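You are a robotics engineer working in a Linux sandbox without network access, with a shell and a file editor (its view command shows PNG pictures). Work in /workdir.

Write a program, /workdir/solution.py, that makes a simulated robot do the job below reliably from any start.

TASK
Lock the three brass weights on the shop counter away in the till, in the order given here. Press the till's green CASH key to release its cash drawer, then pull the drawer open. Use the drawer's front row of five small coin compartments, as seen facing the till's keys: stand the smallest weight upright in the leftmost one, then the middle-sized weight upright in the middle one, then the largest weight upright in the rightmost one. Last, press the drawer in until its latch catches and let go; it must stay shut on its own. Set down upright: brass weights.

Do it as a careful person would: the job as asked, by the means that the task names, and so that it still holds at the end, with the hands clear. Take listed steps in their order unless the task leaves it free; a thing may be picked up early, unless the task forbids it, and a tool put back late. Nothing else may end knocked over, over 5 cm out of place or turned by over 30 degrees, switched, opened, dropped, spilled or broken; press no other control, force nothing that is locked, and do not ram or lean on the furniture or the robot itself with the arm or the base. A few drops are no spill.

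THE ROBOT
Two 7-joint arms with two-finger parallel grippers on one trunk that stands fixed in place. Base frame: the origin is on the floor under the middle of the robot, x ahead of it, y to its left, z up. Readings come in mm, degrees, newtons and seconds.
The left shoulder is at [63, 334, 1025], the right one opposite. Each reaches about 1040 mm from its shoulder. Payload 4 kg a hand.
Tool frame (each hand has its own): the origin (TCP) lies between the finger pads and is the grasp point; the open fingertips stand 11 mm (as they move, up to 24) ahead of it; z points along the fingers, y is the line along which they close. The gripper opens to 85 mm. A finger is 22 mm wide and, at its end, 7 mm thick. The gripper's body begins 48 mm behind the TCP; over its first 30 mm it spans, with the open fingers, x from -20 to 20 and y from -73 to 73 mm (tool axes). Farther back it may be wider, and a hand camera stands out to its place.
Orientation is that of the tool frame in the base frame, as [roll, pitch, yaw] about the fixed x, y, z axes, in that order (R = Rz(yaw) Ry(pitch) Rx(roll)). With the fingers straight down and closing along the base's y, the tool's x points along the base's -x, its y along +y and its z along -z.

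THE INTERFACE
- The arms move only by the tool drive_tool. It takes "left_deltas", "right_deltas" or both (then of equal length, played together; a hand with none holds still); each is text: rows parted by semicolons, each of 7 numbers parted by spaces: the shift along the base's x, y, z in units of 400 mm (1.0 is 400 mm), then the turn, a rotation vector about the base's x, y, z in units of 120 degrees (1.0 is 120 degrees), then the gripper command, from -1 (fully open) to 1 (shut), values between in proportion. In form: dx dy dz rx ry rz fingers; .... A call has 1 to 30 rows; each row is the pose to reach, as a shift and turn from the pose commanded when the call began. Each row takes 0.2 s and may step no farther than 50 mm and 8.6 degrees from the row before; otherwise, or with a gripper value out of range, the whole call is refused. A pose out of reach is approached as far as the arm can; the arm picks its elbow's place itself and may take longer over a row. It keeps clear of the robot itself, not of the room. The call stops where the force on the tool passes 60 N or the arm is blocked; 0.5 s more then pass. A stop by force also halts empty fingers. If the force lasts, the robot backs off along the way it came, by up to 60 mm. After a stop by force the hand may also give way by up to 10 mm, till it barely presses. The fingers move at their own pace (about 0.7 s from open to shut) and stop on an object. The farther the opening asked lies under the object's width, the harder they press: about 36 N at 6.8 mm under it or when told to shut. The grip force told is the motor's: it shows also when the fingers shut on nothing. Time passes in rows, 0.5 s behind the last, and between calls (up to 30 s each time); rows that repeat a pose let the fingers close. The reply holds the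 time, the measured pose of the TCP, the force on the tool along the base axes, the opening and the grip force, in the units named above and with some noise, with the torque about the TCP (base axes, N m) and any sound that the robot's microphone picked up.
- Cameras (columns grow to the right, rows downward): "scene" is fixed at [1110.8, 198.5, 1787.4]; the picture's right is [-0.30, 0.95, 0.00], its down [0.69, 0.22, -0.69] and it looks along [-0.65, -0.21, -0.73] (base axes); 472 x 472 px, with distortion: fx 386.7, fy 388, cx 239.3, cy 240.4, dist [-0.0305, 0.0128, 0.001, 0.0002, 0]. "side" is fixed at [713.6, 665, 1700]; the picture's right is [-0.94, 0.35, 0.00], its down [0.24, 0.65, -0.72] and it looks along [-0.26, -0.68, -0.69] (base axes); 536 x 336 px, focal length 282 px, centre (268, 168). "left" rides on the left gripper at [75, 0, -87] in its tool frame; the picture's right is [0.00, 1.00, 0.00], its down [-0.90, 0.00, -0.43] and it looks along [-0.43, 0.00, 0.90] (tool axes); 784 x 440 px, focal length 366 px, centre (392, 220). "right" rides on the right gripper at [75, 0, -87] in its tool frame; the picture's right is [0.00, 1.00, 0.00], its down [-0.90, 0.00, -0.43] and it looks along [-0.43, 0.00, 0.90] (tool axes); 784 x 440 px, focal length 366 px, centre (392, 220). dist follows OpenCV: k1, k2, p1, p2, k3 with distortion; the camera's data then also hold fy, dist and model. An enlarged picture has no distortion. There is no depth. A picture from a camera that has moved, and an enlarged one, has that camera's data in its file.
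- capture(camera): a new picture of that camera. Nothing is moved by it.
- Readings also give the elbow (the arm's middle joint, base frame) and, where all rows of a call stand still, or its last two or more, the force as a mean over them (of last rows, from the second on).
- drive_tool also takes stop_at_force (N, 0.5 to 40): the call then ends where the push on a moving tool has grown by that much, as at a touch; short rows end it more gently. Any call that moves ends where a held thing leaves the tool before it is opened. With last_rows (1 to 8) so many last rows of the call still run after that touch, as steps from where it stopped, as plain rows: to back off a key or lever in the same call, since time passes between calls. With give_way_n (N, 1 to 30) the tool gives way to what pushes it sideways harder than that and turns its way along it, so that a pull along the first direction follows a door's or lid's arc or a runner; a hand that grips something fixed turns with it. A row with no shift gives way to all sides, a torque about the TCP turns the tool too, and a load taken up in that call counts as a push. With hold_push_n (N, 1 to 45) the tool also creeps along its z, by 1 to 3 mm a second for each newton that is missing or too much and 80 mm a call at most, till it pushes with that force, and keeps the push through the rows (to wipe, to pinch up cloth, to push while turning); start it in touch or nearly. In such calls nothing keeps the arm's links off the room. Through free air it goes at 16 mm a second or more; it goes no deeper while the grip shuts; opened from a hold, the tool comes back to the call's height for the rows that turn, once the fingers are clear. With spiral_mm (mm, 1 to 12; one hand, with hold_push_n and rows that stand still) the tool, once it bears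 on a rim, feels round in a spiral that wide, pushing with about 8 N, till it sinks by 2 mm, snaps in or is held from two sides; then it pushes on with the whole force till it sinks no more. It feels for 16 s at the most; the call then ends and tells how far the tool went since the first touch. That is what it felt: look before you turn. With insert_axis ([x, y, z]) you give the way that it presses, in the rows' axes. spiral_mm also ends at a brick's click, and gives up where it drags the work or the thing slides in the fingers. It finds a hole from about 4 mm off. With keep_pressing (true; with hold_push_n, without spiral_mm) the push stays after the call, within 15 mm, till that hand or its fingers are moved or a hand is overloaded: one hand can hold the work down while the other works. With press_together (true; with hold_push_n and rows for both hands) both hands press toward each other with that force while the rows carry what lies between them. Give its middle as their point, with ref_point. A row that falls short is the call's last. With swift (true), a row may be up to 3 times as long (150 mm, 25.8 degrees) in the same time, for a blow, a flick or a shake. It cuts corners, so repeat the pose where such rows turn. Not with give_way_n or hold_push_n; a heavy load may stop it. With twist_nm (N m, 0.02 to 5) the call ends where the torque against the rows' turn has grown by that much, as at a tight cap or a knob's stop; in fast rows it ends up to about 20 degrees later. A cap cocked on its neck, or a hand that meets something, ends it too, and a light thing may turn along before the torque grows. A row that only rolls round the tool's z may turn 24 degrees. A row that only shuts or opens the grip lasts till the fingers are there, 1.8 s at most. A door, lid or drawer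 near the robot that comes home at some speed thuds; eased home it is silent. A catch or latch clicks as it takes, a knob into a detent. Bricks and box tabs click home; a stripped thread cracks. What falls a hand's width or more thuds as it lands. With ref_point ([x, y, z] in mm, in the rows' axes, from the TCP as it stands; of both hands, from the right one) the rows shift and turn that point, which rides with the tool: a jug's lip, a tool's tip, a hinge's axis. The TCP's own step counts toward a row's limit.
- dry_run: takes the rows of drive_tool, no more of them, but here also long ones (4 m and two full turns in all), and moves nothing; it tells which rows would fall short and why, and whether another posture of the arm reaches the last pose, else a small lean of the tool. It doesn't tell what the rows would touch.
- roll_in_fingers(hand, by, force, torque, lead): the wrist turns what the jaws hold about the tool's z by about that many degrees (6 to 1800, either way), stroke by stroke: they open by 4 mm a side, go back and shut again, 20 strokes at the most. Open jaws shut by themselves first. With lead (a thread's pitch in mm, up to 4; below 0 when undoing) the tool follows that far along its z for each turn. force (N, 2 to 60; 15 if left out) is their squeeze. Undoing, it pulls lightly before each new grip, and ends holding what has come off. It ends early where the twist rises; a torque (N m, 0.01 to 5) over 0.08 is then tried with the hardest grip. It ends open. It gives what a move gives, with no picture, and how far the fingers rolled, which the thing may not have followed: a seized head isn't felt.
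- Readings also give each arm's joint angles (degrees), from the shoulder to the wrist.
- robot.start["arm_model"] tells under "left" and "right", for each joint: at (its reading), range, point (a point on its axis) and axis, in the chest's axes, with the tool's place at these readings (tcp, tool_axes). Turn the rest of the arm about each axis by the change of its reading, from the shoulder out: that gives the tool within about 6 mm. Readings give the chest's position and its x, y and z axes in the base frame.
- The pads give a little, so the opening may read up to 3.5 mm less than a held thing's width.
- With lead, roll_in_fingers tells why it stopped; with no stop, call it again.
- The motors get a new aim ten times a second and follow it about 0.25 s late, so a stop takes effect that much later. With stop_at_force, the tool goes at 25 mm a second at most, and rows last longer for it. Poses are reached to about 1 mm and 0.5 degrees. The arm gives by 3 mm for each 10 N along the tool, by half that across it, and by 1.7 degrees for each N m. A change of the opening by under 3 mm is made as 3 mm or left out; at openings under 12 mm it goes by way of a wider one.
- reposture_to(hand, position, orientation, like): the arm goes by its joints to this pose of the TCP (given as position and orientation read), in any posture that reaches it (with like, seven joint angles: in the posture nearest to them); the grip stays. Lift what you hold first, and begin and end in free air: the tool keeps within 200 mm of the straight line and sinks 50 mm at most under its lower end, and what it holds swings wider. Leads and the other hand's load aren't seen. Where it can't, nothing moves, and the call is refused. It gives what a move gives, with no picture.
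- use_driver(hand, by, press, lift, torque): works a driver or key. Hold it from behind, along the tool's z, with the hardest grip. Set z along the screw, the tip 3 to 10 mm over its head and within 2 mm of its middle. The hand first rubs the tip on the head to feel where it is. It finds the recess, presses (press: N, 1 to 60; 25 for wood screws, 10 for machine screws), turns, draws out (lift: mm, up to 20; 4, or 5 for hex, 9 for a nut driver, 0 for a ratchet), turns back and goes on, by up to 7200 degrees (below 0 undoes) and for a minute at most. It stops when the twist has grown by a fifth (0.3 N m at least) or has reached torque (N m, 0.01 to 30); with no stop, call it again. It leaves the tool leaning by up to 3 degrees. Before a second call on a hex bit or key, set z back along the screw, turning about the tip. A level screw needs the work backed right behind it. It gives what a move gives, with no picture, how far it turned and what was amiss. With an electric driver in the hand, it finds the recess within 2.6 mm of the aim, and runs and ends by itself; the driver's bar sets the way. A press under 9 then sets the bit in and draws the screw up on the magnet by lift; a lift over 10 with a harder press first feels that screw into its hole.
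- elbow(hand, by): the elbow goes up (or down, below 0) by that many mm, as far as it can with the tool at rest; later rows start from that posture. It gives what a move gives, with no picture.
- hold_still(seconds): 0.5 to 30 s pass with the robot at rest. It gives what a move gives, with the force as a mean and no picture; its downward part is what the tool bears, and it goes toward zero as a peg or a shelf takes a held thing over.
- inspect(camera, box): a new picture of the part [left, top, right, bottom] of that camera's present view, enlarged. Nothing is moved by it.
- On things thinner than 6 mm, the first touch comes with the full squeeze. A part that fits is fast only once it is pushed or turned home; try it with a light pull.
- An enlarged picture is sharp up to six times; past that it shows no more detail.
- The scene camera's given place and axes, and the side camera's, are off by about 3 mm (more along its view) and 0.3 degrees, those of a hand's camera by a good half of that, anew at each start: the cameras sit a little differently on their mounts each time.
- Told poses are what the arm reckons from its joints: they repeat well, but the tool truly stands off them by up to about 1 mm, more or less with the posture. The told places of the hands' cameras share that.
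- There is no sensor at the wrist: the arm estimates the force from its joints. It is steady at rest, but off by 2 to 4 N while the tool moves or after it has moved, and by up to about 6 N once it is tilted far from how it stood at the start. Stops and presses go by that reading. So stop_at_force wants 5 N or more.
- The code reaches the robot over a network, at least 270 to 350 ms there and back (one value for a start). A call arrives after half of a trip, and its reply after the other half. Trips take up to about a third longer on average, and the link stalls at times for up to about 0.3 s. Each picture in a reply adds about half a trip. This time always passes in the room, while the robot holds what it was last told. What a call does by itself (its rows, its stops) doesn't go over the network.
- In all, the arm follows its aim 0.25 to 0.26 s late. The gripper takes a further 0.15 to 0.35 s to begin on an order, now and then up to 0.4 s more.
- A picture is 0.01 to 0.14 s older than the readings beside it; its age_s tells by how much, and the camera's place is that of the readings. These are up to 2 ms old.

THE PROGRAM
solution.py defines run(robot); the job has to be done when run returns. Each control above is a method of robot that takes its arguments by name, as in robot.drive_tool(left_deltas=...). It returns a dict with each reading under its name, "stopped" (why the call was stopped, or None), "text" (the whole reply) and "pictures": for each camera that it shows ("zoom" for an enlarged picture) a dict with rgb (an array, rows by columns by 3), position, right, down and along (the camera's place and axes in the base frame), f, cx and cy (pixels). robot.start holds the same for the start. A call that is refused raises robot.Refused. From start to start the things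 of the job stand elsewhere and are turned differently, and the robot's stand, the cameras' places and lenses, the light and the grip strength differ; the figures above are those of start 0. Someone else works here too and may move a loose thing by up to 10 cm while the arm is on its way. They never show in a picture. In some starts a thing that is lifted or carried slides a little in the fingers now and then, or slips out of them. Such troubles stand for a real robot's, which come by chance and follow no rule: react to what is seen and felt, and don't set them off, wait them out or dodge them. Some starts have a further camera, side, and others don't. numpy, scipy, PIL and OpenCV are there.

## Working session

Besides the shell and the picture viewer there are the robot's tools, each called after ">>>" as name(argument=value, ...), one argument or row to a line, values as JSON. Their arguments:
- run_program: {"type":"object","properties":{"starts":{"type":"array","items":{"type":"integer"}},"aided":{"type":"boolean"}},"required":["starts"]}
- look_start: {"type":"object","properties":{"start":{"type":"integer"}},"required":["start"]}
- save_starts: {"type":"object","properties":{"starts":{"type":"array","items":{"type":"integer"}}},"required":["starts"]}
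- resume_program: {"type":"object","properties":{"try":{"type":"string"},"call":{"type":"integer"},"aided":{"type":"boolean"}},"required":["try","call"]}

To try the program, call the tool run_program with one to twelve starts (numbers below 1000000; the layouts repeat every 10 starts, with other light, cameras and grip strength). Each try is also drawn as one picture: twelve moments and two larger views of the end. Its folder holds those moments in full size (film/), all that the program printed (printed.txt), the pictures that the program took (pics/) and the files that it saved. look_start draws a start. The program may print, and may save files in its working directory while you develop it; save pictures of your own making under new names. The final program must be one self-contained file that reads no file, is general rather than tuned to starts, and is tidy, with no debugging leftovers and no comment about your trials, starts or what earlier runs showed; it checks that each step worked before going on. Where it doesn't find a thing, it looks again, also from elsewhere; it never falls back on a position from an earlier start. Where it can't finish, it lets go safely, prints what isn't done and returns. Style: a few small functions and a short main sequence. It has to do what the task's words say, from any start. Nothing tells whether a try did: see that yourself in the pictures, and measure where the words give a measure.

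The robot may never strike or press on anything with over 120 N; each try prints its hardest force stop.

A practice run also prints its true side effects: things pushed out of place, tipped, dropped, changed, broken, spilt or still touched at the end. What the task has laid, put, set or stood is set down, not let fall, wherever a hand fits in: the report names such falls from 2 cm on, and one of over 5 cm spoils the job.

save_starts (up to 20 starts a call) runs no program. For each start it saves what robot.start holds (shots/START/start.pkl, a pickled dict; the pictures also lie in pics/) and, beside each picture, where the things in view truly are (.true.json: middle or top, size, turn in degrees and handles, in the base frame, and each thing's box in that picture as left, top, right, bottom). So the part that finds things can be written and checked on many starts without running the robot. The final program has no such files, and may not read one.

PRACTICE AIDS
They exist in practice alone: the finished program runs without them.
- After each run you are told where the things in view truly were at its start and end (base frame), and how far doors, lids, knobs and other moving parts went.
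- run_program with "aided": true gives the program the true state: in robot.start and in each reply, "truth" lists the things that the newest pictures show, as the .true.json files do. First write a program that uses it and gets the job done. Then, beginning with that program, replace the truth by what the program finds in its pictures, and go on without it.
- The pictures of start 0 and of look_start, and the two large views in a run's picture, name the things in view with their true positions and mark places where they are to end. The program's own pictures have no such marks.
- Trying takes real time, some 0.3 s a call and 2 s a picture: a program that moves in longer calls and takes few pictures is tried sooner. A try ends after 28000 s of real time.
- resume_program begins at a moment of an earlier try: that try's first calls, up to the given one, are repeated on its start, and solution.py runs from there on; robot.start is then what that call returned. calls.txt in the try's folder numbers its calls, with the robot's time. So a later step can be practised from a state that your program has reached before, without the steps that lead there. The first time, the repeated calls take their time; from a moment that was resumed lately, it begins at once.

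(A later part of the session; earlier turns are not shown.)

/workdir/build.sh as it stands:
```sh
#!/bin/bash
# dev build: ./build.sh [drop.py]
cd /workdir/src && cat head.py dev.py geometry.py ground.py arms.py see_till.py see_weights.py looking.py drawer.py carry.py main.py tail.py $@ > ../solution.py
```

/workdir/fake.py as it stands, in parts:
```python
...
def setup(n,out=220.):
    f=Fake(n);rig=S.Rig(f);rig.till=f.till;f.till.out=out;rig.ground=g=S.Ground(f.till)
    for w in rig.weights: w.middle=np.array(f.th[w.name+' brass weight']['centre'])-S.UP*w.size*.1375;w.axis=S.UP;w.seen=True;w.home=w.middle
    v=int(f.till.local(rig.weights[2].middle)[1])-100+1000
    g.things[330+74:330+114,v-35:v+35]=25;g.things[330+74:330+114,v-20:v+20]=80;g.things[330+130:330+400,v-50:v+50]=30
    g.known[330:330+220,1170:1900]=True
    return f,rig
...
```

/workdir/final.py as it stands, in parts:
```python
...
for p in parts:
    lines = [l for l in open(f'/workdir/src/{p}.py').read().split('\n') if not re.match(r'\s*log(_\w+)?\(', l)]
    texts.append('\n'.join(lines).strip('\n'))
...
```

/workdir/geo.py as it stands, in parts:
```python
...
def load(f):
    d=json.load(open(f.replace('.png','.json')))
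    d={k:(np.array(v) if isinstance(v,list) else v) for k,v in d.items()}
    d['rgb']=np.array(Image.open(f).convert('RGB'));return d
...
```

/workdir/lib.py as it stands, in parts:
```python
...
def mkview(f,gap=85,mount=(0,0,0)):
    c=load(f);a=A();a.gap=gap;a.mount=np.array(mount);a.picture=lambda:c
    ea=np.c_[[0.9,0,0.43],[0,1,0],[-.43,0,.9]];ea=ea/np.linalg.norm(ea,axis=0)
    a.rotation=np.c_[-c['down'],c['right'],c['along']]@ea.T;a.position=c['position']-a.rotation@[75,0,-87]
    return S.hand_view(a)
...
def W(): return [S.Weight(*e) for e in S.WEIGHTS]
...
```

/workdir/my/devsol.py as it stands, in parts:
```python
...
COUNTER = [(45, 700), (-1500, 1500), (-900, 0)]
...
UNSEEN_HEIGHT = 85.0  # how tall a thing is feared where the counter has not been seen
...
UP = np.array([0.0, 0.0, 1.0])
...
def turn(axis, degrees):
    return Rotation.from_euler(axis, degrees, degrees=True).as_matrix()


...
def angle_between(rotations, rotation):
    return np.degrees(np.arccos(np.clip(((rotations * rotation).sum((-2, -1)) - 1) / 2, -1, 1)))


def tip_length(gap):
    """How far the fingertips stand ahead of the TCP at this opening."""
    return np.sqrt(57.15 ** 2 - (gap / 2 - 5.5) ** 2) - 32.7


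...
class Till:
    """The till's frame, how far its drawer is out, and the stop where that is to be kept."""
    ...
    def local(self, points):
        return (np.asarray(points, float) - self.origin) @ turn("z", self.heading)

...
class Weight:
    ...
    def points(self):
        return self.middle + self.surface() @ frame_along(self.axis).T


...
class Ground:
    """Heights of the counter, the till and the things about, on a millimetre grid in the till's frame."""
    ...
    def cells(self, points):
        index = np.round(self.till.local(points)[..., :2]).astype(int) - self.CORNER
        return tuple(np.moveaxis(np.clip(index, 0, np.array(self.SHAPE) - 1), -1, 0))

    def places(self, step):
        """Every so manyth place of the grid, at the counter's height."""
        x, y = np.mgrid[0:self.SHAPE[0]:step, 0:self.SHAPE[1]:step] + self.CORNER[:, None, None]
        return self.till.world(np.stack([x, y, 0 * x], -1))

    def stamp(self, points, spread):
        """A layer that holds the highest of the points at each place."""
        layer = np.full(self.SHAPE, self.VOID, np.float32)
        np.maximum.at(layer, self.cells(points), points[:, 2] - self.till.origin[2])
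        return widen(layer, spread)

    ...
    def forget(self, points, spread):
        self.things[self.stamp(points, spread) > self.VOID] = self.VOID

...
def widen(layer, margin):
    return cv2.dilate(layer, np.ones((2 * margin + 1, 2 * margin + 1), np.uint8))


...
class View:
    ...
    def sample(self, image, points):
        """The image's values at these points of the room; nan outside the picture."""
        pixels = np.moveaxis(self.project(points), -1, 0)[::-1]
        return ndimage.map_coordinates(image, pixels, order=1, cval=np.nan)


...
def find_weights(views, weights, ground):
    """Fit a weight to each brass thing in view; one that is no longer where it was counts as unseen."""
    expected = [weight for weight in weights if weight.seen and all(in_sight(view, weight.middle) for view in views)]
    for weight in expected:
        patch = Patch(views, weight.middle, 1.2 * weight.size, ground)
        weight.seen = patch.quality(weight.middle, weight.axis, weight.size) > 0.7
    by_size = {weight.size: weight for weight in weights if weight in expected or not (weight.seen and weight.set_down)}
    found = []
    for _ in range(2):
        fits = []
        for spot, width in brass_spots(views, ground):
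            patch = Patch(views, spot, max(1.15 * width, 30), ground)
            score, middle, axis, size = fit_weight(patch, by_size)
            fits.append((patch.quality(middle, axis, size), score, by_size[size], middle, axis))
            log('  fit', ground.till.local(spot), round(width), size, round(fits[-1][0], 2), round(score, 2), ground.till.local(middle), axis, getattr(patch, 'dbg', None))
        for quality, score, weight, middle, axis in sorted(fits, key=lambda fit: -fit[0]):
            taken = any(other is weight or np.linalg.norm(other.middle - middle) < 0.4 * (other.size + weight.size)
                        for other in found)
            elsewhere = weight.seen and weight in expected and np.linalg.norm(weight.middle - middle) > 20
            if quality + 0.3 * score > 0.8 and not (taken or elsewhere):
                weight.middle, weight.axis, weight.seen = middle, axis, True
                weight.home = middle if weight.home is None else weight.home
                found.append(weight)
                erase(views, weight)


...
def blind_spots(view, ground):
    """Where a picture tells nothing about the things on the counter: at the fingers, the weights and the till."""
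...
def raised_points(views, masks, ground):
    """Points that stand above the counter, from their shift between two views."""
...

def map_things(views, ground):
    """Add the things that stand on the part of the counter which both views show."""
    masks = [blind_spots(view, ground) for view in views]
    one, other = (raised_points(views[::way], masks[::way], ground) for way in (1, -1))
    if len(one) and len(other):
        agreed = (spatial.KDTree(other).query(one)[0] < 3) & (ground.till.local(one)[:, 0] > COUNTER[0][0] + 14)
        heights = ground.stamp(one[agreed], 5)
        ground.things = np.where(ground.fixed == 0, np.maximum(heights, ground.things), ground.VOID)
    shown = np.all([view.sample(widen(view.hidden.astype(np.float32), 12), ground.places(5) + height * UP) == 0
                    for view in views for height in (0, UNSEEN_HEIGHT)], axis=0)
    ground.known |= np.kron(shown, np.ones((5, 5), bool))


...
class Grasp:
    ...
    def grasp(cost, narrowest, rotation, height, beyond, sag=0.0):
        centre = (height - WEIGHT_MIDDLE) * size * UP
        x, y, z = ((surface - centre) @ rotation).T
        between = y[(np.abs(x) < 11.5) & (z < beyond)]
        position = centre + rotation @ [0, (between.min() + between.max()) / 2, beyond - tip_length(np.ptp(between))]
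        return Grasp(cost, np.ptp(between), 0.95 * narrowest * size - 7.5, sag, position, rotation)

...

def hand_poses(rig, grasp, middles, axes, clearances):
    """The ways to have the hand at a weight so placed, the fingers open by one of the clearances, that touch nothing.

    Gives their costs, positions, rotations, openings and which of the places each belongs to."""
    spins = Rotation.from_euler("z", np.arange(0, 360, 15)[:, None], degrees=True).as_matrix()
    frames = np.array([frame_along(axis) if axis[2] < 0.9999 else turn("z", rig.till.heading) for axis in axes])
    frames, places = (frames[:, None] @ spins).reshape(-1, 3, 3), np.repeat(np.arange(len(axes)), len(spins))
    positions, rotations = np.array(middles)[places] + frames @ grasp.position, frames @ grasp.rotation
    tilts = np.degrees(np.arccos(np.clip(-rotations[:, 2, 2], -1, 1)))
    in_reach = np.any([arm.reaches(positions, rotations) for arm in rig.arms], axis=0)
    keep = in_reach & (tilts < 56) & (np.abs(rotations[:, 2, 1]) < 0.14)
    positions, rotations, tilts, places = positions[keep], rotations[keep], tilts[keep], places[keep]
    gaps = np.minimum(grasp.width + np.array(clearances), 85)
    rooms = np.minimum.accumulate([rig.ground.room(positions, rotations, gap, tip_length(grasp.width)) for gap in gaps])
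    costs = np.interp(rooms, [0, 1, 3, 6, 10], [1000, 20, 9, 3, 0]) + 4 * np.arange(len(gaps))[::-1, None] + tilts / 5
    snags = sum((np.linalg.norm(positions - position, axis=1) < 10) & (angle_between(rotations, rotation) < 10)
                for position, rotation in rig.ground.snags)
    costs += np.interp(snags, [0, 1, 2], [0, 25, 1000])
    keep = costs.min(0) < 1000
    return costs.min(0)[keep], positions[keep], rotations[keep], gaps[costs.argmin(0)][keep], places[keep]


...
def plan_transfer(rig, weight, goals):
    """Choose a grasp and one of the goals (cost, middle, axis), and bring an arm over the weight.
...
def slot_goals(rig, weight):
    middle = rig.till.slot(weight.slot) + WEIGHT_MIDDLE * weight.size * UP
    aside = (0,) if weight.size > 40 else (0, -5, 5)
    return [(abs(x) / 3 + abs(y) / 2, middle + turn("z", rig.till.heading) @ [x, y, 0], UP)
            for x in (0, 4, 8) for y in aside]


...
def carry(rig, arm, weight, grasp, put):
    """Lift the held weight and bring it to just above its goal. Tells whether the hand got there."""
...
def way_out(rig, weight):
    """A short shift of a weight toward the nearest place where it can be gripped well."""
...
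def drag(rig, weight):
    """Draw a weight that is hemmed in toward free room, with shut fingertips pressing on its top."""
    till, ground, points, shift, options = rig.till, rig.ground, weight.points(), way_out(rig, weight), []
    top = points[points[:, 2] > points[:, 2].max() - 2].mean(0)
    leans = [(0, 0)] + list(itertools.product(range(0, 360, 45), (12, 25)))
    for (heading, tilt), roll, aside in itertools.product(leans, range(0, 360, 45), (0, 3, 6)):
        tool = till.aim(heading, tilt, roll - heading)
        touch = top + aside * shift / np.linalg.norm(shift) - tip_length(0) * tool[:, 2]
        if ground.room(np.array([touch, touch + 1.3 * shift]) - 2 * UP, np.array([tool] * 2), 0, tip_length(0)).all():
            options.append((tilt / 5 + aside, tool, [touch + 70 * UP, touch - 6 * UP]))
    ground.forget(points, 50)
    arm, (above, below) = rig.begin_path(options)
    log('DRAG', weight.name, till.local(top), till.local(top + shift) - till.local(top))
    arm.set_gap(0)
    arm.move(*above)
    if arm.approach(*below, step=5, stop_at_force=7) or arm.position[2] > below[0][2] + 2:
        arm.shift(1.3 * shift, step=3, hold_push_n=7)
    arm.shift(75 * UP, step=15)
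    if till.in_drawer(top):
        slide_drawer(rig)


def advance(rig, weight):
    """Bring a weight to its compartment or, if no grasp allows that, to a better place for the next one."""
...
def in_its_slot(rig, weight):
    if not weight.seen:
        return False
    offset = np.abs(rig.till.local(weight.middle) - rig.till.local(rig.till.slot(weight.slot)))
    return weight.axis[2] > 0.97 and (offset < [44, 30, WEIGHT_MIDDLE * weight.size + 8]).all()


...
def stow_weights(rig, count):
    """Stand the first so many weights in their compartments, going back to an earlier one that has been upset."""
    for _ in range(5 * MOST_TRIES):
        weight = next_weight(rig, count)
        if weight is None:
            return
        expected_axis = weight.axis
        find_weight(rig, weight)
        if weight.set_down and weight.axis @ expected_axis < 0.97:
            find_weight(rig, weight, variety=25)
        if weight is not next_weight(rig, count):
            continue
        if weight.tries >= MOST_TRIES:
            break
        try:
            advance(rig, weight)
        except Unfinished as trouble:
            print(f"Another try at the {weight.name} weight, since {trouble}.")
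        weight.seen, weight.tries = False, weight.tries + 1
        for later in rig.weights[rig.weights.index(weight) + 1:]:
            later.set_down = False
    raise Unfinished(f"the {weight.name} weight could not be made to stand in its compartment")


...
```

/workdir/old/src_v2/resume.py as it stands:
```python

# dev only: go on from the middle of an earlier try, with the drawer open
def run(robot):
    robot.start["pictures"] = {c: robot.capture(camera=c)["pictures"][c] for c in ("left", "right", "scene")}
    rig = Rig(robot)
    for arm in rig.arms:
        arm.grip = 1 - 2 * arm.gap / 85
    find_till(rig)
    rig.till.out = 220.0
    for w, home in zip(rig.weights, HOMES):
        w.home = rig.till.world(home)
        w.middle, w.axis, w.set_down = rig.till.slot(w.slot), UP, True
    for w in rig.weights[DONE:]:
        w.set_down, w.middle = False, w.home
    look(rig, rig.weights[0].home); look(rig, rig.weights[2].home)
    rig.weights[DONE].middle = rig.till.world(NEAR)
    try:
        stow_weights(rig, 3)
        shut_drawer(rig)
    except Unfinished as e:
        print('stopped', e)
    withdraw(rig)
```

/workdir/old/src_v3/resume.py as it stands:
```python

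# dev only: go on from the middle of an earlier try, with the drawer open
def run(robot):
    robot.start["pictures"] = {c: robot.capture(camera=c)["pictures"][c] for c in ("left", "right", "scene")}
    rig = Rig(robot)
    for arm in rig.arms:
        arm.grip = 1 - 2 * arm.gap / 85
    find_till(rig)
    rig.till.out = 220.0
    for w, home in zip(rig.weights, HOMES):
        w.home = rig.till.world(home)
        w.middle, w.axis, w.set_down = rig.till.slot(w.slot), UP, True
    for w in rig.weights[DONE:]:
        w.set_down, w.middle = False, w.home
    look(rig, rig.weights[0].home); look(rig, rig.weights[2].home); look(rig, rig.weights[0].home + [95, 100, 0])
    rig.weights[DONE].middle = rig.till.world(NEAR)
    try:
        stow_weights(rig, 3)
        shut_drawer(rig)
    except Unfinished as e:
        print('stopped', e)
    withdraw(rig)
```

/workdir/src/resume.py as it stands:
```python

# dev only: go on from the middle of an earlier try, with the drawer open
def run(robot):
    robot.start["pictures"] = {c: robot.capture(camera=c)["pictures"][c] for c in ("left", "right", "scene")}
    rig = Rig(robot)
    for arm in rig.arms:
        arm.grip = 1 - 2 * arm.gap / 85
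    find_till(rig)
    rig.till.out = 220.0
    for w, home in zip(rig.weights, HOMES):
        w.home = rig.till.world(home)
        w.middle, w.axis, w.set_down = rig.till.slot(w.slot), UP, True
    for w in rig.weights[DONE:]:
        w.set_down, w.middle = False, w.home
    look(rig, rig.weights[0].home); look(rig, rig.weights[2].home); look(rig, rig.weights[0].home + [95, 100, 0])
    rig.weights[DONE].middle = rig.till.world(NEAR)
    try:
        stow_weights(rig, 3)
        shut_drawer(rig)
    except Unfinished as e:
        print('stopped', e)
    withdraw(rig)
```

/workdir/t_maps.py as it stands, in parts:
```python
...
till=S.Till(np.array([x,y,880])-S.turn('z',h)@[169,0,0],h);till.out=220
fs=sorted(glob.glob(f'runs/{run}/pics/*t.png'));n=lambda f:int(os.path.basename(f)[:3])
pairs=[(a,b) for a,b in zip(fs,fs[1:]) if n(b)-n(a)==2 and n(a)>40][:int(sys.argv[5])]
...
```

View /workdir/my/maps.png

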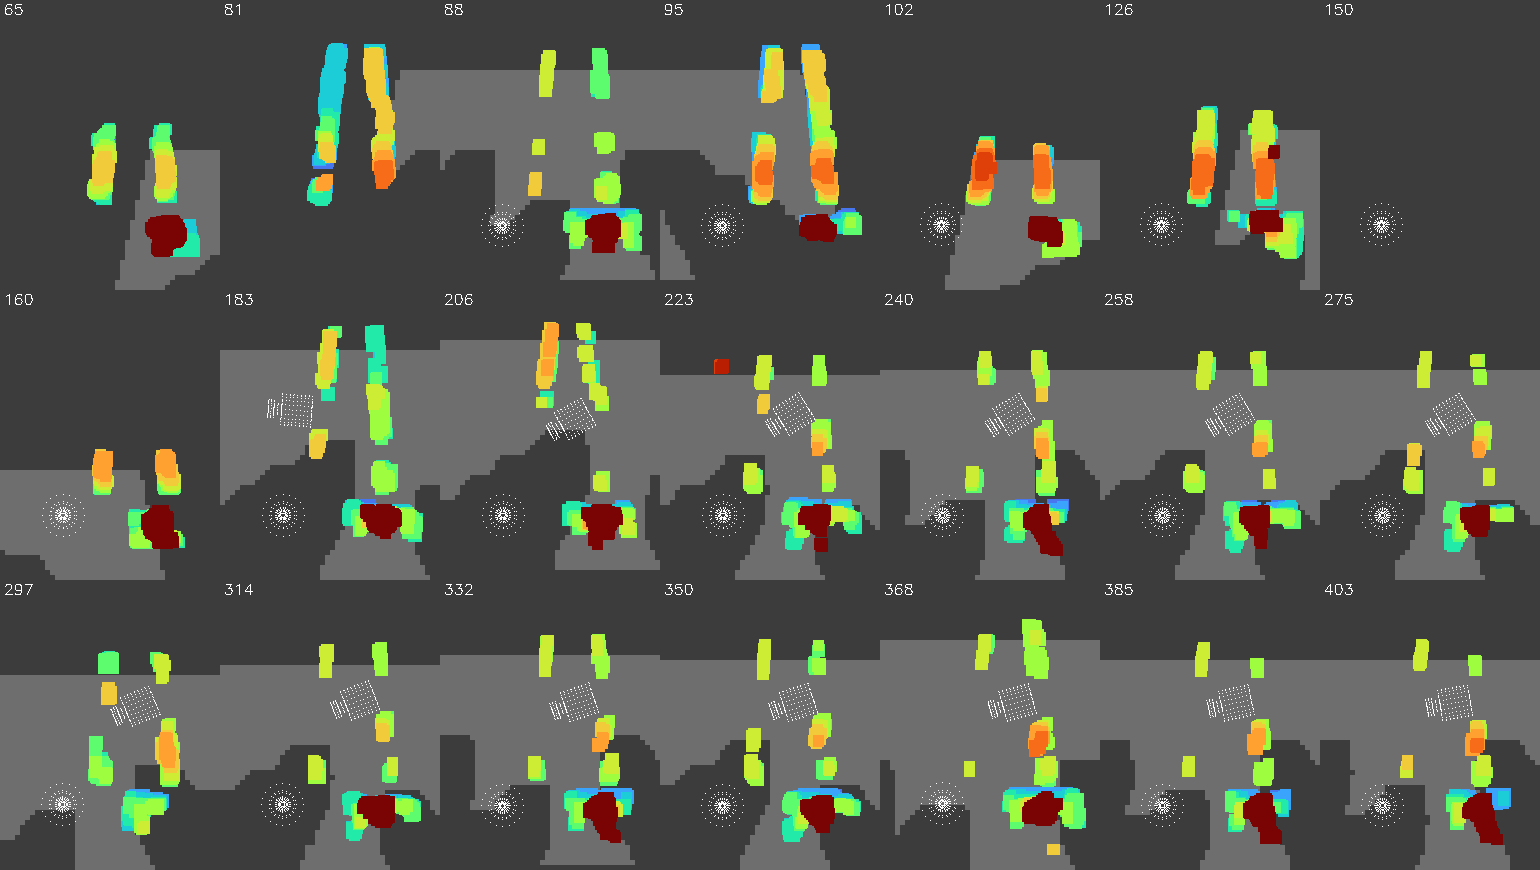

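```bash
cd /workdir; python - <<'E'
def sub(f,a,b):
    f='/workdir/src/'+f+'.py';s=open(f).read(); assert s.count(a)==1,(f,a,s.count(a)); open(f,'w').write(s.replace(a,b))
s=open('src/see_weights.py').read();i=s.index('def map_things')
open('src/see_weights.py','w').write(s[:i]+'''def raised_things(views, ground):
    """Points on the things that stand on the counter, where both views agree."""
    masks = [blind_spots(view, ground) for view in views]
    one, other = (raised_points(views[::way], masks[::way], ground) for way in (1, -1))
    return one[(spatial.KDTree(other).query(one)[0] < 3) & (ground.till.local(one)[:, 0] > COUNTER[0][0] + 14)]


def map_things(views, weights, ground):
    """Renew what is known of the weights and the other things on the part of the counter which both views show."""
    heights = ground.stamp(raised_things(views, ground), 5)
    find_weights(views, weights, ground)
    for weight in weights:
        if weight.seen:
            heights[ground.stamp(weight.points(), 8) > ground.VOID] = ground.VOID
            ground.forget(weight.points(), 8 if weight.home is None else 2)
            weight.home = weight.middle if weight.home is None else weight.home
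    ground.things = np.where(ground.fixed == 0, np.maximum(heights, ground.things), ground.VOID)
    shown = np.all([view.sample(widen(view.hidden.astype(np.float32), 12), ground.places(5) + height * UP) == 0
                    for view in views for height in (0, UNSEEN_HEIGHT)], axis=0)
    ground.known |= np.kron(shown, np.ones((5, 5), bool))
''')
sub('see_weights',"                weight.home = middle if weight.home is None else weight.home\n","")
sub('looking',"""    map_things(views, ground)
    find_weights(views, rig.weights, ground)
    for weight in rig.weights:
        if weight.seen:
            ground.forget(weight.points(), 8)
""","""    map_things(views, rig.weights, ground)
""")
sub('carry',"    ground.forget(points, 50)\n","")
sub('carry',"""        weight.seen, weight.tries = False, weight.tries + 1
""","""        weight.seen, weight.tries = False, weight.tries + 1
        if weight.tries % 8 == 0:
            rig.ground.forget(weight.points(), 50)
""")
sub('carry',"""    snags = sum((np.linalg.norm(positions - position, axis=1) < 10) & (angle_between(rotations, rotation) < 10)
                for position, rotation in rig.ground.snags)
    costs += np.interp(snags, [0, 1, 2], [0, 25, 1000])
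""","""    costs += snag_costs(rig.ground.snags, positions, rotations, tip_length(grasp.width))
""")
sub('carry',"def hand_poses(",'''def snag_costs(snags, positions, rotations, length):
    """What it costs to bring the fingertips, or the whole hand, to where they did not get on before."""
    same_tips = same_pose = np.zeros(len(positions))
    for position, rotation in snags:
        apart = (positions - position + length * (rotations[..., 2] - rotation[:, 2]))[:, :2]
        same_tips = same_tips + (np.linalg.norm(apart, axis=1) < 8) * (np.abs(rotations[..., 1] @ rotation[:, 1]) > 0.98)
        same_pose = same_pose + (np.linalg.norm(positions - position, axis=1) < 10) * (angle_between(rotations, rotation) < 10)
    return 15 * same_tips + np.interp(same_pose, [0, 1, 2], [0, 15, 1000])


def hand_poses(''')
E
cat > devbuild.sh <<'E'
#!/bin/bash
cd /workdir/src && cat head.py dev.py geometry.py ground.py arms.py see_till.py see_weights.py looking.py drawer.py carry.py main.py tail.py > ../my/devsol.py
E
chmod +x devbuild.sh; ./devbuild.sh; python - <<'E'
import numpy as np
from scipy import spatial
print(spatial.KDTree(np.zeros((0,3))).query(np.zeros((2,3)))[0], spatial.KDTree(np.zeros((2,3))).query(np.zeros((0,3)))[0], spatial.KDTree(np.zeros((0,3))).query(np.zeros((0,3)))[0])
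E
cat > t_map79.py <<'E'
from lib import *
import os,pickle
run=sys.argv[1];x,y,h=map(float,sys.argv[2:5])
till=S.Till(np.array([x,y,880])-S.turn('z',h)@[169,0,0],h);till.out=220
fs=sorted(glob.glob(f'runs/{run}/pics/*t.png'));n=lambda f:int(os.path.basename(f)[:3])
pairs=[(a,b) for a,b in zip(fs,fs[1:]) if n(b)-n(a)==2 and n(a)>40][:int(sys.argv[5])]
g=S.Ground(till);ws=W();tiles=[]
for a,b in pairs:
    S.map_things([mkview(a),mkview(b)],ws,g);t=g.things
    np.savez(f'my/m79_{n(a)}.npz',things=t,known=g.known,mid=np.r_[ws[1].middle,ws[1].axis] if ws[1].seen else 0)
    im=cv2.applyColorMap(np.clip(t*6,0,255).astype('u1'),cv2.COLORMAP_TURBO);im[t<0]=(60,60,60);im[(t<0)&g.known]=(110,110,110)
    for w in ws:
        if w.seen: im[g.cells(w.points())]=255
    im=cv2.resize(im[330+40:330+330,1000+420:1000+640][::-1,::-1].copy(),None,fx=2,fy=2);cv2.putText(im,str(n(a)),(3,14),0,.5,(255,255,255));tiles.append(im)
cv2.imwrite('my/maps.png',np.hstack(tiles[-4:]))
E
export OMP_NUM_THREADS=1 OPENBLAS_NUM_THREADS=1; timeout 500 python t_map79.py 025_start79 665 -270 0 11
```

```text
[inf inf] [] []
```

View /workdir/my/maps.png

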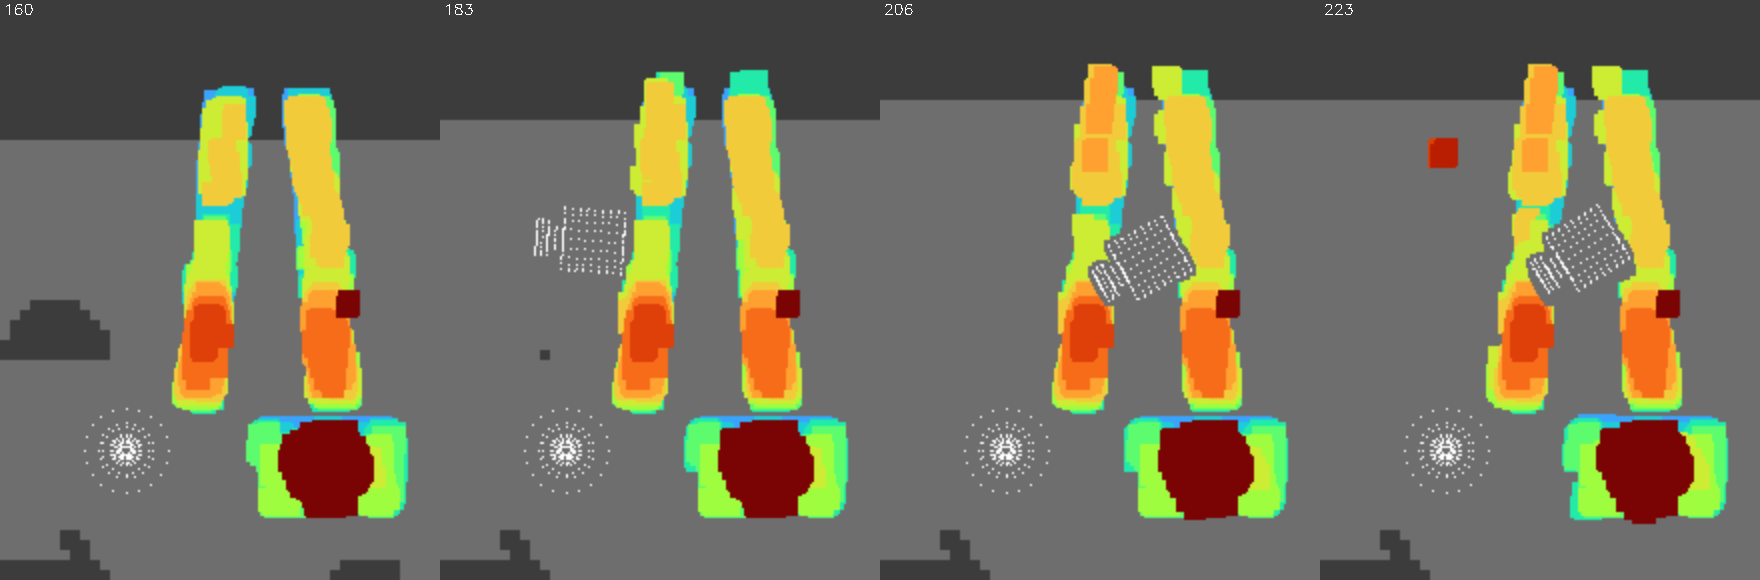

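```bash
cd /workdir; python - <<'E'
def sub(f,a,b):
    f='/workdir/src/'+f+'.py';s=open(f).read(); assert s.count(a)==1,(f,a,s.count(a)); open(f,'w').write(s.replace(a,b))
sub('see_weights',"""    heights = ground.stamp(raised_things(views, ground), 5)
""","""    heights = ground.stamp(raised_things(views, ground), 5)
    heights = np.where(heights > 45, heights, -widen(-heights, 5))  # only what may topple keeps the margin
""")
E
./devbuild.sh; export OMP_NUM_THREADS=1 OPENBLAS_NUM_THREADS=1; timeout 300 python t_map79.py 025_start79 665 -270 0 11
cat > t_79.py <<'E'
from fake import *
S.log=lambda *a:None
def desc(rig,w): return (rig.till.local(w.middle).round().astype(int)[:2].tolist(),'up' if w.axis[2]>.9 else round(np.degrees(np.arctan2(w.axis[1],w.axis[0]))-rig.till.heading)%360)
for k in sys.argv[1:]:
    f,rig=setup(9);m=np.load(f'my/m79_{k}.npz');g=rig.ground;g.things,g.known=m['things'].copy(),m['known'].copy()
    rig.weights[0].middle=S.slot_goals(rig,rig.weights[0])[0][1];w=rig.weights[1];w.middle,w.axis=m['mid'][:3],m['mid'][3:]
    def transfer(rig,w,goals):
        arm,grasp,gap,pick,put=S.plan_transfer(rig,w,goals)
        w.middle=put[0]-put[1]@(grasp.position@grasp.rotation);w.axis=(put[1]@grasp.rotation.T)[:,2];w.set_down=True;w.laid_at=w.laid_at+(w.middle,) if w.axis[2]<.9 else ()
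        print(f"  w{grasp.width/w.size:.1f}+{gap-grasp.width:.0f}{arm.hand[0]} cost {grasp.cost}",rig.till.local(pick[0]+S.tip_length(grasp.width)*pick[1][:,2]),pick[1][:,1].round(2).tolist(),pick[1][:,2].round(2).tolist())
    def drag(rig,w): w.middle=w.middle+S.way_out(rig,w);print('  DRAG')
    S.transfer,S.drag=transfer,drag
    print(k,desc(rig,w))
    for _ in range(6):
        try: S.advance(rig,w)
        except S.Unfinished as e: print('  ',e)
        w.tries+=1;print('  ',desc(rig,w),flush=True)
        if w.set_down and S.in_its_slot(rig,w):break
E
timeout 270 python t_79.py 183 206 223
```

```text
183 ([209, 565], 86)
  w1.0+24l cost 12.753541030417628 [209.7 571.5  12.9] [-1.0, 0.07, 0.0] [-0.06, -0.76, -0.64]
   ([-135, -5], 'up')
206 ([199, 506], 119)
  w1.3+14l cost 30 [200.5 505.1  10.5] [-1.0, 0.02, 0.0] [-0.0, 0.0, -1.0]
   ([160, 330], 120)
  w1.0+24l cost 4.041607089350107 [163.5 324.    9.5] [-0.87, -0.5, 0.0] [0.33, -0.58, -0.74]
   ([130, 370], 'up')
  w1.0+24l cost 2.7000000000000006 [130.  368.3  13.7] [-1.0, 0.0, 0.0] [-0.0, -0.21, -0.98]
   ([-127, 0], 'up')
223 ([204, 507], 122)
  w1.3+24l cost 30 [205.6 506.1  10.5] [-1.0, -0.03, 0.0] [0.0, 0.0, -1.0]
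   ([160, 330], 120)
  w1.0+24l cost 4.041607089350107 [163.5 324.    9.5] [-0.87, -0.5, 0.0] [0.33, -0.58, -0.74]
   ([130, 370], 'up')
  w1.0+24l cost 2.7000000000000006 [130.  368.3  13.7] [-1.0, 0.0, 0.0] [-0.0, -0.21, -0.98]
   ([-131, 0], 'up')
```

View /workdir/my/maps.png

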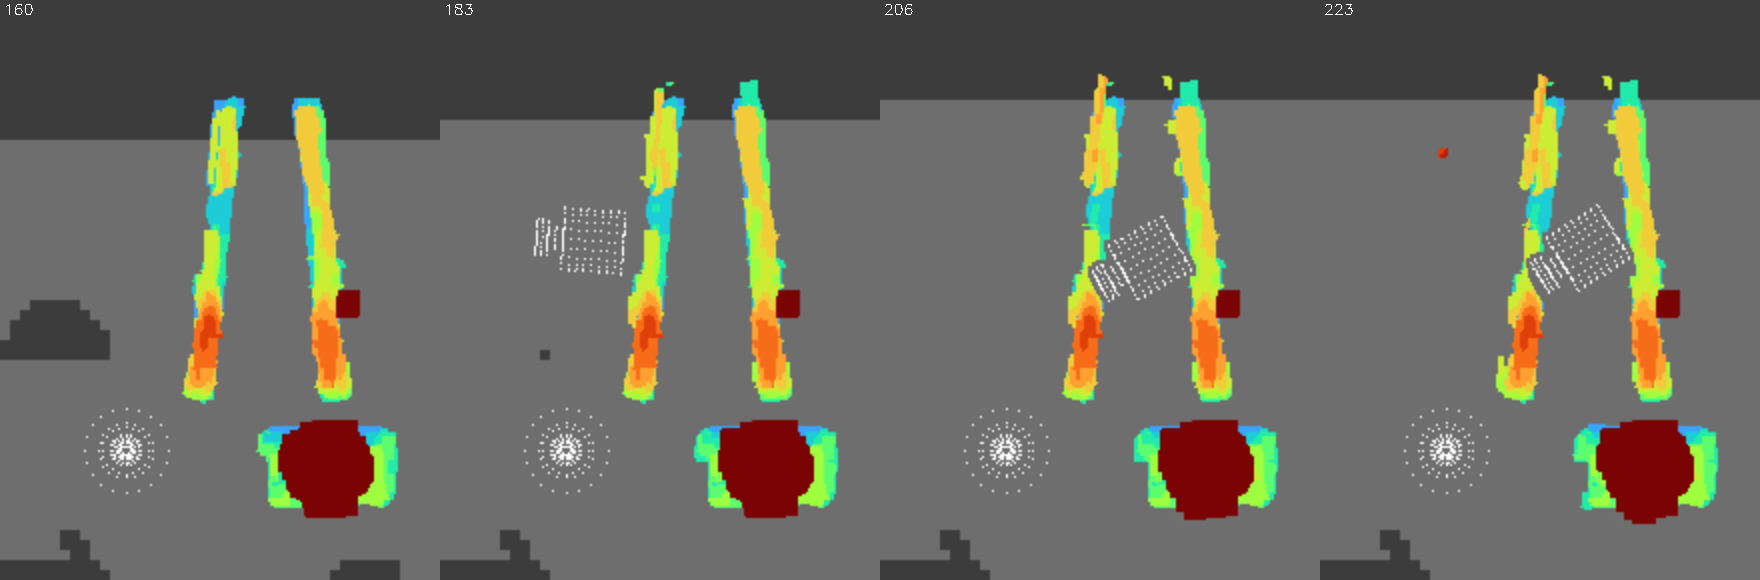

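```bash
cd /workdir; python - <<'E'
import numpy as np,zlib,base64,io
m=np.load('my/m79_183.npz');b=io.BytesIO();np.savez_compressed(b,things=m['things'].round().astype('i2'),known=m['known'])
open('src/r79.py','w').write(f'''HOMES, DONE, NEAR = [[125, 374, 14], [104, 667, 17], [104, 577, 24]], 1, [199, 506, 15]
MOST_TRIES = 14
MAP = "{base64.b64encode(b.getvalue()).decode()}"
''')
s=open('src/resume.py').read()
s=s.replace("    rig.till.out = 220.0\n","""    rig.till.out = 220.0
    if 'MAP' in globals():
        import io, base64
        m = np.load(io.BytesIO(base64.b64decode(MAP))); rig.ground.things, rig.ground.known = m['things'].astype('f4'), m['known']
""")
open('src/resume.py','w').write(s)
E
ls -la src/r79.py; ./build.sh resume.py r79.py
```

```text
-rw-r--r-- 1 agent agent 18297 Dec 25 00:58 src/r79.py
```

>>> resume_program(
  try="025_start79",
  call=191,
  aided=true,
)

```text
start 79: the program crashed; ended at 599 s after 4 calls; force stops 0; side effects: weight tipped; middle brass weight was let fall 4 cm into its place; picture: runs/026_start79/film.png
truly, at the start (base frame, mm): till cash key middle [617.0, -389.0, 1034.0], slid to -0.0 (shut 0.0, open 2.0); till cash drawer middle [665.0, -270.0, 916.0], slid to 0.0 (shut 0.0, open 300.0); small brass weight middle [620.0, 105.0, 897.0], turned 90.0 degrees; middle brass weight middle [600.0, 395.0, 902.0], turned 90.0 degrees; large brass weight middle [600.0, 305.0, 910.0], turned 90.0 degrees; rubber stamp middle [590.0, 205.0, 919.0], turned 90.0 degrees; order card middle [670.0, 495.0, 881.0], turned -90.0 degrees
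truly, at the end (base frame, mm): till cash key middle [617.0, -389.0, 1034.0], slid to -0.0 (shut 0.0, open 2.0); till cash drawer middle [446.0, -270.0, 916.0], slid to 218.8 (shut 0.0, open 300.0); small brass weight middle [366.0, -145.0, 920.0], turned 92.0 degrees; left till coin slot top [364.0, -145.0, 903.0], turned -90.0 degrees; middle brass weight middle [697.0, 240.0, 895.0], turned 32.0 degrees; third till coin slot top [364.0, -270.0, 903.0], turned -90.0 degrees; large brass weight middle [600.0, 305.0, 910.0], turned 90.0 degrees; right till coin slot top [364.0, -395.0, 903.0], turned -90.0 degrees; rubber stamp middle [590.0, 205.0, 919.0], turned 90.0 degrees; tongs middle [763.0, 222.0, 895.0], turned 179.0 degrees; order card middle [670.0, 495.0, 881.0], turned -90.0 degrees; shop counter fourth drawer middle [691.0, -103.0, 750.0], slid to 0.0 (shut 0.0, open 340.0); till one key middle [640.0, -245.0, 1041.0], slid to -0.0 (shut 0.0, open 2.0)
truly, parts that move: till cash key slides from 0 (shut) to 2 (open) mm: -0 at the start, -0 to 1.5 on the way, -0 at the end; till cash drawer slides from 0 (shut) to 300 (open) mm: 0 at the start, 0 to 218.8 on the way, 218.8 at the end; till one key slides from 0 (shut) to 2 (open) mm: -0 at the start, -0 to -0 on the way, -0 at the end; till five key slides from 0 (shut) to 2 (open) mm: -0 at the start, -0 to -0 on the way, -0 at the end; till void key slides from 0 (shut) to 2 (open) mm: -0 at the start, -0 to -0 on the way, -0 at the end; shop counter fourth drawer slides from 0 (shut) to 340 (open) mm: 0 at the start, 0 to 0 on the way, 0 at the end; shop counter third drawer slides from 0 (shut) to 340 (open) mm: 0 at the start, 0 to 0 on the way, 0 at the end
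Traceback (most recent call last):
  File "solution.py", line 1630, in run
    find_till(rig)
    ~~~~~~~~~^^^^^
  File "solution.py", line 972, in find_till
    if measure_till(rig):
       ~~~~~~~~~~~~^^^^^
  File "solution.py", line 949, in measure_till
    sights.append(view_keypad(rig, arm, sights))
                  ~~~~~~~~~~~^^^^^^^^^^^^^^^^^^
  File "solution.py", line 934, in view_keypad
    rig.begin_path(options, [arm])
    ~~~~~~~~~~~~~~^^^^^^^^^^^^^^^^
  File "solution.py", line 481, in begin_path
    arm, k = self.begin(costs, places, np.repeat(np.array(tools)[:, None], places.shape[1], 1), arms)
             ~~~~~~~~~~^^^^^^^^^^^^^^^^^^^^^^^^^^^^^^^^^^^^^^^^^^^^^^^^^^^^^^^^^^^^^^^^^^^^^^^^^^^^^^
  File "solution.py", line 469, in begin
    self.rise(other) if other is arm else self.park(other)
    ~~~~~~~~~^^^^^^^
  File "solution.py", line 442, in rise
    arm.approach(self.free_air(arm.position))
    ~~~~~~~~~~~~^^^^^^^^^^^^^^^^^^^^^^^^^^^^^
  File "solution.py", line 395, in approach
    return self.shift(position - self.position, spin, **options)
           ~~~~~~~~~~^^^^^^^^^^^^^^^^^^^^^^^^^^^^^^^^^^^^^^^^^^^
  File "solution.py", line 389, in shift
    return self.follow(np.outer(shares, shift), Rotation.from_rotvec(np.outer(shares, spin), degrees=True), **options)
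           ~~~~~~~~~~~^^^^^^^^^^^^^^^^^^^^^^^^^^^^^^^^^^^^^^^^^^^^^^^^^^^^^^^^^^^^^^^^^^^^^^^^^^^^^^^^^^^^^^^^^^^^^^^^
  File "solution.py", line 379, in follow
    if self.drive(shifts[rows] - shifts[begin], (turns[rows] * turns[begin].inv()).as_rotvec(degrees=True),
       ~~~~~~~~~~^^^^^^^^^^^^^^^^^^^^^^^^^^^^^^^^^^^^^^^^^^^^^^^^^^^^^^^^^^^^^^^^^^^^^^^^^^^^^^^^^^^^^^^^^^
  File "solution.py", line 371, in drive
    self.reading = self.robot.drive_tool(**{self.hand + "_deltas": text}, **options)
                   ~~~~~~~~~~~~~~~~~~~~~^^^^^^^^^^^^^^^^^^^^^^^^^^^^^^^^^^^^^^^^^^^^
Refused: -1.00471 is not a number from -1 to 1
```

```bash
cd /workdir; sed -i 's#arm.grip = 1 - 2 \* arm.gap / 85#arm.grip = max(-1, 1 - 2 * arm.gap / 85)#' src/resume.py; ./build.sh resume.py r79.py
```

```text
(no output)
```

>>> resume_program(
  try="025_start79",
  call=191,
  aided=true,
)

```text
start 79: the program ran to its end; ended at 1007 s after 134 calls; force stops 0; side effects: till key one was pressed out of turn; picture: runs/027_start79/film.png
truly, at the start (base frame, mm): till cash key middle [617.0, -389.0, 1034.0], slid to -0.0 (shut 0.0, open 2.0); till cash drawer middle [665.0, -270.0, 916.0], slid to 0.0 (shut 0.0, open 300.0); small brass weight middle [620.0, 105.0, 897.0], turned 90.0 degrees; middle brass weight middle [600.0, 395.0, 902.0], turned 90.0 degrees; large brass weight middle [600.0, 305.0, 910.0], turned 90.0 degrees; rubber stamp middle [590.0, 205.0, 919.0], turned 90.0 degrees; order card middle [670.0, 495.0, 881.0], turned -90.0 degrees
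truly, at the end (base frame, mm): till cash key middle [617.0, -389.0, 1034.0], slid to -0.0 (shut 0.0, open 2.0); till cash drawer middle [665.0, -270.0, 916.0], slid to -0.0 (shut 0.0, open 300.0); small brass weight middle [585.0, -145.0, 920.0], turned 92.0 degrees; middle brass weight middle [582.0, -274.0, 925.0], turned -159.0 degrees; large brass weight middle [581.0, -396.0, 933.0], turned 60.0 degrees; till one key middle [640.0, -245.0, 1041.0], slid to -0.0 (shut 0.0, open 2.0); till five key middle [663.0, -269.0, 1048.0], slid to -0.0 (shut 0.0, open 2.0); till void key middle [686.0, -389.0, 1056.0], slid to -0.0 (shut 0.0, open 2.0)
truly, parts that move: till cash key slides from 0 (shut) to 2 (open) mm: -0 at the start, -0 to -0 on the way, -0 at the end; till cash drawer slides from 0 (shut) to 300 (open) mm: 0 at the start, 0 to 218.8 on the way, -0 at the end; shop counter fourth drawer slides from 0 (shut) to 340 (open) mm: 0 at the start, 0 to 0 on the way, 0 at the end; till one key slides from 0 (shut) to 2 (open) mm: -0 at the start, -0 to -0 on the way, -0 at the end; till five key slides from 0 (shut) to 2 (open) mm: -0 at the start, -0 to -0 on the way, -0 at the end; till void key slides from 0 (shut) to 2 (open) mm: -0 at the start, -0 to -0 on the way, -0 at the end; shop counter third drawer slides from 0 (shut) to 340 (open) mm: 0 at the start, 0 to 0 on the way, 0 at the end
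```

```bash
cd /workdir; python brief.py 027 | grep -v "no plan there is no room" | uniq -c | cut -c1-220 | head -60
```

```text
      1 == runs/027_start79
      1   TILLERR [ 0.5  0.3 -0.8]
      1   look 
      1   look l
      1   look ml middle[203, 507, 16] lean 90/90 err [0.3, 0.6, -0.3]
      1   look sml middle[199, 506, 15] lean 90/90 err [-3.5, -0.1, -0.8]
      1   look sml middle[203, 506, 16] lean 90/90 err [0.6, -0.0, -0.3]
      1   PLAN middle w 42 g 66 [204, 505, 33] 0 -> [191, 619, 33] 0
      1   look sml middle[190, 621, 16] lean 90/90 err [-0.2, -0.5, -0.3]
      1   PLAN middle w 31 g 55 [178, 642, 28] 50 -> [-132, 7, 65] 40
      2   look sml
      1   PLAN large w 42 g 66 [101, 582, 49] 32 -> [-133, -118, 72] 32
      1   look sml
      1   printed: 
```

```bash
cd /workdir; grep -v "^PIC\|  fit\|keypad" runs/027_start79/log.txt | cut -c1-420 | sed -n '1,200p' | awk 'NR<14 || /PLAN|carry|chosen|stopped|heard|repose|landed/' 
```

```text
chosen left 0 8.9 14.0 25 [25]
  drive left 4 [ 605.5  197.9 1120.8] gap 85.2 0.1 F [0.7, -0.3, 0.7] 600.3 []
  repose right [ 200.  -619.5 1259.8] [-19.1  -5.6  39.9  71.7   3.6 102.5 -89.7] [-23.1  -5.1  36.7  71.6   3.1 102.5 -89.1] None 601.7
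  repose left [ 619.9 -259.9 1170. ] [ 41.9  47.5   0.6  26.1 -14.2  66.   19.7] [ 42.2  47.6   2.4  25.8 -16.   66.4  20.2] None 604.7
chosen left 71 3.4 16.7 25 [25]
  repose left [ 568.6 -292.9 1153.5] [ 68.5  53.5  14.2  24.4  31.4  71.6 -85.1] [ 67.9  53.3  10.5  24.7  35.1  71.8 -86.1] None 615.5
chosen left 71 -10.1 32.7 25 [25]
  repose left [ 568.6 -292.9 1153.5] [ 68.5  53.5  14.2  24.5  31.4  71.6 -85.1] [ 67.9  53.3  10.5  24.7  35.1  71.8 -86.1] None 619.4
chosen right 102 6.0 12.0 149 [154]
  repose left [ 199.2  619.9 1259.8] [  -6.7   -7.2   49.1   72.     6.1  102.6 -137.3] [  -7.5   -6.9   48.5   71.8    6.   102.7 -137. ] None 627.8
  repose right [ 596.  -296.4 1173.1] [ 19.6  10.    0.6  84.7  32.4  60.9 -77.2] [ 18.4  10.1  -1.1  84.5  32.8  61.3 -77.4] None 631.7
chosen right 114 10.0 12.0 149 [154]
  repose right [ 595.7 -337.6 1174.3] [  -6.8    8.5   10.5   86.5  146.8  -59.6 -105.3] [ -10.1    8.7    6.6   86.2  147.6  -59.3 -105.8] None 644.4
chosen right 112 2.7 21.4 149 [154]
  repose right [ 616.4 -346.1 1179.3] [-11.1  26.   11.9  56.1 145.2 -91.8 -68. ] [-11.6  26.1  11.4  56.  145.3 -91.8 -68.1] None 651.0
chosen right 515 7.8 15.8 353 [327, 162]
  repose right [ 565.7   54.7 1108.6] [  44.    32.9   27.9   56.5  148.4  -78.3 -108.9] [  43.2   32.7   26.1   56.6  149.5  -77.9 -109.4] None 659.9
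chosen left 17 6.9 9.0 259 [451, 75]
  repose right [ 199.5 -620.3 1260.1] [-57.7  -3.3   7.3  70.9  -0.8 102.3   4.9] [-59.   -3.2   5.7  70.8  -0.5 102.5   4.6] None 682.9
  repose left [ 461.9  268.7 1109.2] [  0.8   4.2 -10.   91.9   2.9  71.8 -11.3] [ -6.1   4.5 -17.7  91.8   4.   71.7 -12.2] None 690.2
chosen left 16 15.6 9.0 259 [244, 59]
  repose left [ 578.3  241.3 1108.8] [  9.4  20.2  -2.2  71.5   3.2  75.9 -11.9] [  9.3  20.3  -2.4  71.2   3.4  76.2 -11.9] None 703.9
chosen left 105 9.7 13.8 287 [404, 686]
  repose left [ 300.7 -103.5 1109.1] [ 41.5  16.8  -9.7  79.6 -17.7  73.4  42.3] [ 43.1  16.6  -7.4  79.7 -18.5  73.6  42.8] None 723.9
chosen left 16 14.3 9.0 258 [281, 58]
  repose left [ 556.7  273.9 1108.9] [ 9.9 16.4  3.9 76.8  0.  74.3 -6.1] [ 9.7 16.5  3.4 76.6  0.4 74.5 -6.5] None 739.7
chosen left 1 -54.3 63.2 32 [32, 0]
  repose left [ 641.1  235.6 1109.5] [  10.    42.8    3.2   31.4   -2.2  105.8 -100.1] [   9.5   42.9    1.3   31.3   -0.9  105.9 -100.7] None 767.3
PLAN middle cost 30 w 42 gap 66 pick [204.3 504.8  32.8] tilt 0 x [-0.  1.  0.] z [ 0.  0. -1.] put [191.1 618.6  32.8] tilt 0 x [-0.  1.  0.] z [ 0.  0. -1.]
carry [[204, 504, 33], [204, 504, 55], [202, 516, 86], [197, 557, 83], [191, 597, 78], [191, 619, 78]] lean 0
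  drive left 13 [688.4 349.  912.2] gap 41.6 36.9 F [-1.8, 0.3, 1.2] 787.5 ['stopped in row 13 (left hand): the force on the tool changed by as much as was asked; the commanded pose now l']
landed [0.3 0.2 0.2] True
chosen left 16 13.2 9.4 221 [311, 23]
  repose left [ 548.2  388.4 1109.1] [-11.1  15.5  -4.   78.   -0.8  74.1   7.7] [-10.6  15.5  -3.6  78.   -0.7  74.1   7.4] None 803.4
chosen left 0 -26.4 48.9 9 [10, 0]
  repose left [ 614.6  372.2 1109.3] [-41.2  30.2 -19.4  76.7 -42.   74.4  96.9] [-40.2  29.9 -17.5  76.9 -43.   74.8  97.6] None 825.8
PLAN middle cost 12.8 w 31 gap 55 pick [177.9 641.8  28.1] tilt 50 x [ 0.3 -0.6  0.8] z [ 0.4 -0.7 -0.6] put [-131.7    7.2   64.9] tilt 40 x [ 0.2  0.7 -0.6] z [-0.2 -0.6 -0.8]
carry [[178, 642, 28], [178, 642, 55], [178, 609, 65], [191, 572, 71], [204, 534, 74], [216, 504, 94], [215, 465, 99], [198, 437, 114], [172, 410, 106], [148, 383, 89], [138, 348, 79], [139, 308, 80], [139, 268, 81], [132, 246, 125], [119, 229, 169], [104, 211, 212], [90, 174, 217], [62, 150, 208], [31, 129, 194], [4, 114, 166], [-13, 97, 125], [-33, 68, 131], [-54, 50, 118], [-86, 32, 124], [-121, 14, 121], [-132, 7
  drive left 11 [ 365.3 -262.5  945. ] gap 32.0 32.6 F [-1.4, 1.7, 0.5] 854.1 ['stopped in row 11 (left hand): the force on the tool changed by as much as was asked; the commanded pose now l']
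landed [ 0.7 -0.1  0.9] True
chosen right 17 8.7 9.2 295 [212, 721]
  repose left [ 200.1  619.9 1259.9] [ -70.7   -3.    -5.    70.6   -1.1  102.3 -129.7] [ -83.2   -2.7  -16.2   70.1   -2.   102.5 -128.7] None 871.4
  repose right [ 222.8 -312.6 1109.7] [-10.7 -31.4  -7.  116.   -4.5  82.7   4.2] [-11.5 -31.4  -7.1 116.   -4.8  82.7   5.1] None 874.5
chosen left 17 7.1 9.0 255 [451, 76]
  repose right [ 199.7 -620.5 1260.7] [-53.6  -3.4  10.7  70.8  -0.2 102.4   4.2] [-56.3  -3.3   8.1  70.8  -0.3 102.5   4.4] None 892.1
  repose left [ 460.7  266.5 1109.1] [ -3.1   4.3 -14.7  91.9   3.5  71.8 -12.3] [  1.4   4.   -9.8  92.1   3.2  71.7 -11.7] None 899.0
chosen left 5 0.7 22.2 306 [374, 191]
  repose left [ 538.   312.4 1109.1] [-17.1  20.5   1.5  78.1 -32.6  84.7 -82.2] [-18.8  20.5  -1.   78.2 -31.8  84.1 -83. ] None 925.5
PLAN large cost 5.2 w 42 gap 66 pick [101.1 582.1  48.6] tilt 32 x [-0.2  0.8 -0.5] z [ 0.1 -0.5 -0.8] put [-133.  -117.7   71.6] tilt 32 x [ 0.2  0.8 -0.5] z [-0.1 -0.5 -0.8]
carry [[101, 582, 48], [101, 582, 75], [140, 597, 85], [174, 567, 99], [208, 527, 97], [219, 491, 126], [218, 442, 117], [201, 410, 85], [166, 370, 85], [160, 319, 86], [157, 273, 96], [147, 251, 144], [134, 231, 192], [122, 201, 227], [97, 155, 225], [60, 129, 209], [18, 106, 199], [-3, 89, 155], [-20, 55, 123], [-44, 8, 123], [-67, -38, 129], [-102, -77, 129], [-129, -110, 133]] lean 0
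  drive left 16 [ 363.4 -388.4  950.1] gap 42.8 34.2 F [-1.1, 1.1, -0.9] 954.1 ['stopped in row 16 (left hand): the force on the tool changed by as much as was asked; the commanded pose now l']
landed [ 0.2 -1.2 -0.7] True
chosen right 16 8.2 9.7 245 [100, 732]
  repose left [ 200.2  620.4 1259.5] [ -20.    -5.1   39.5   71.5    3.3  102.7 -134.2] [ -19.8   -5.4   39.4   71.6    3.6  102.5 -134.6] None 971.0
  repose right [ 222.3 -357.9 1109.4] [-15.2 -30.6   0.7 116.2  -3.1  82.4  15.8] [-16.1 -30.6   0.4 116.1  -3.3  82.4  16.5] None 974.0
chosen right 1 8.0 4.0 9 [2, 24]
  repose right [ 180.5 -268.9 1109.4] [-15.5 -27.9 -18.1 112.2  -8.4  94.4  -1.3] [-16.5 -28.  -18.4 112.3  -8.6  94.5  -0.5] None 987.2
  drive right 12 [ 482.7 -269.2  957.3] gap 0.0 26.7 F [-4.9, -0.1, 1.2] 1002.1 ['heard: click', 'stopped in row 12 (right hand): the force on the tool changed by as much as was asked; the commanded pose now ']
```

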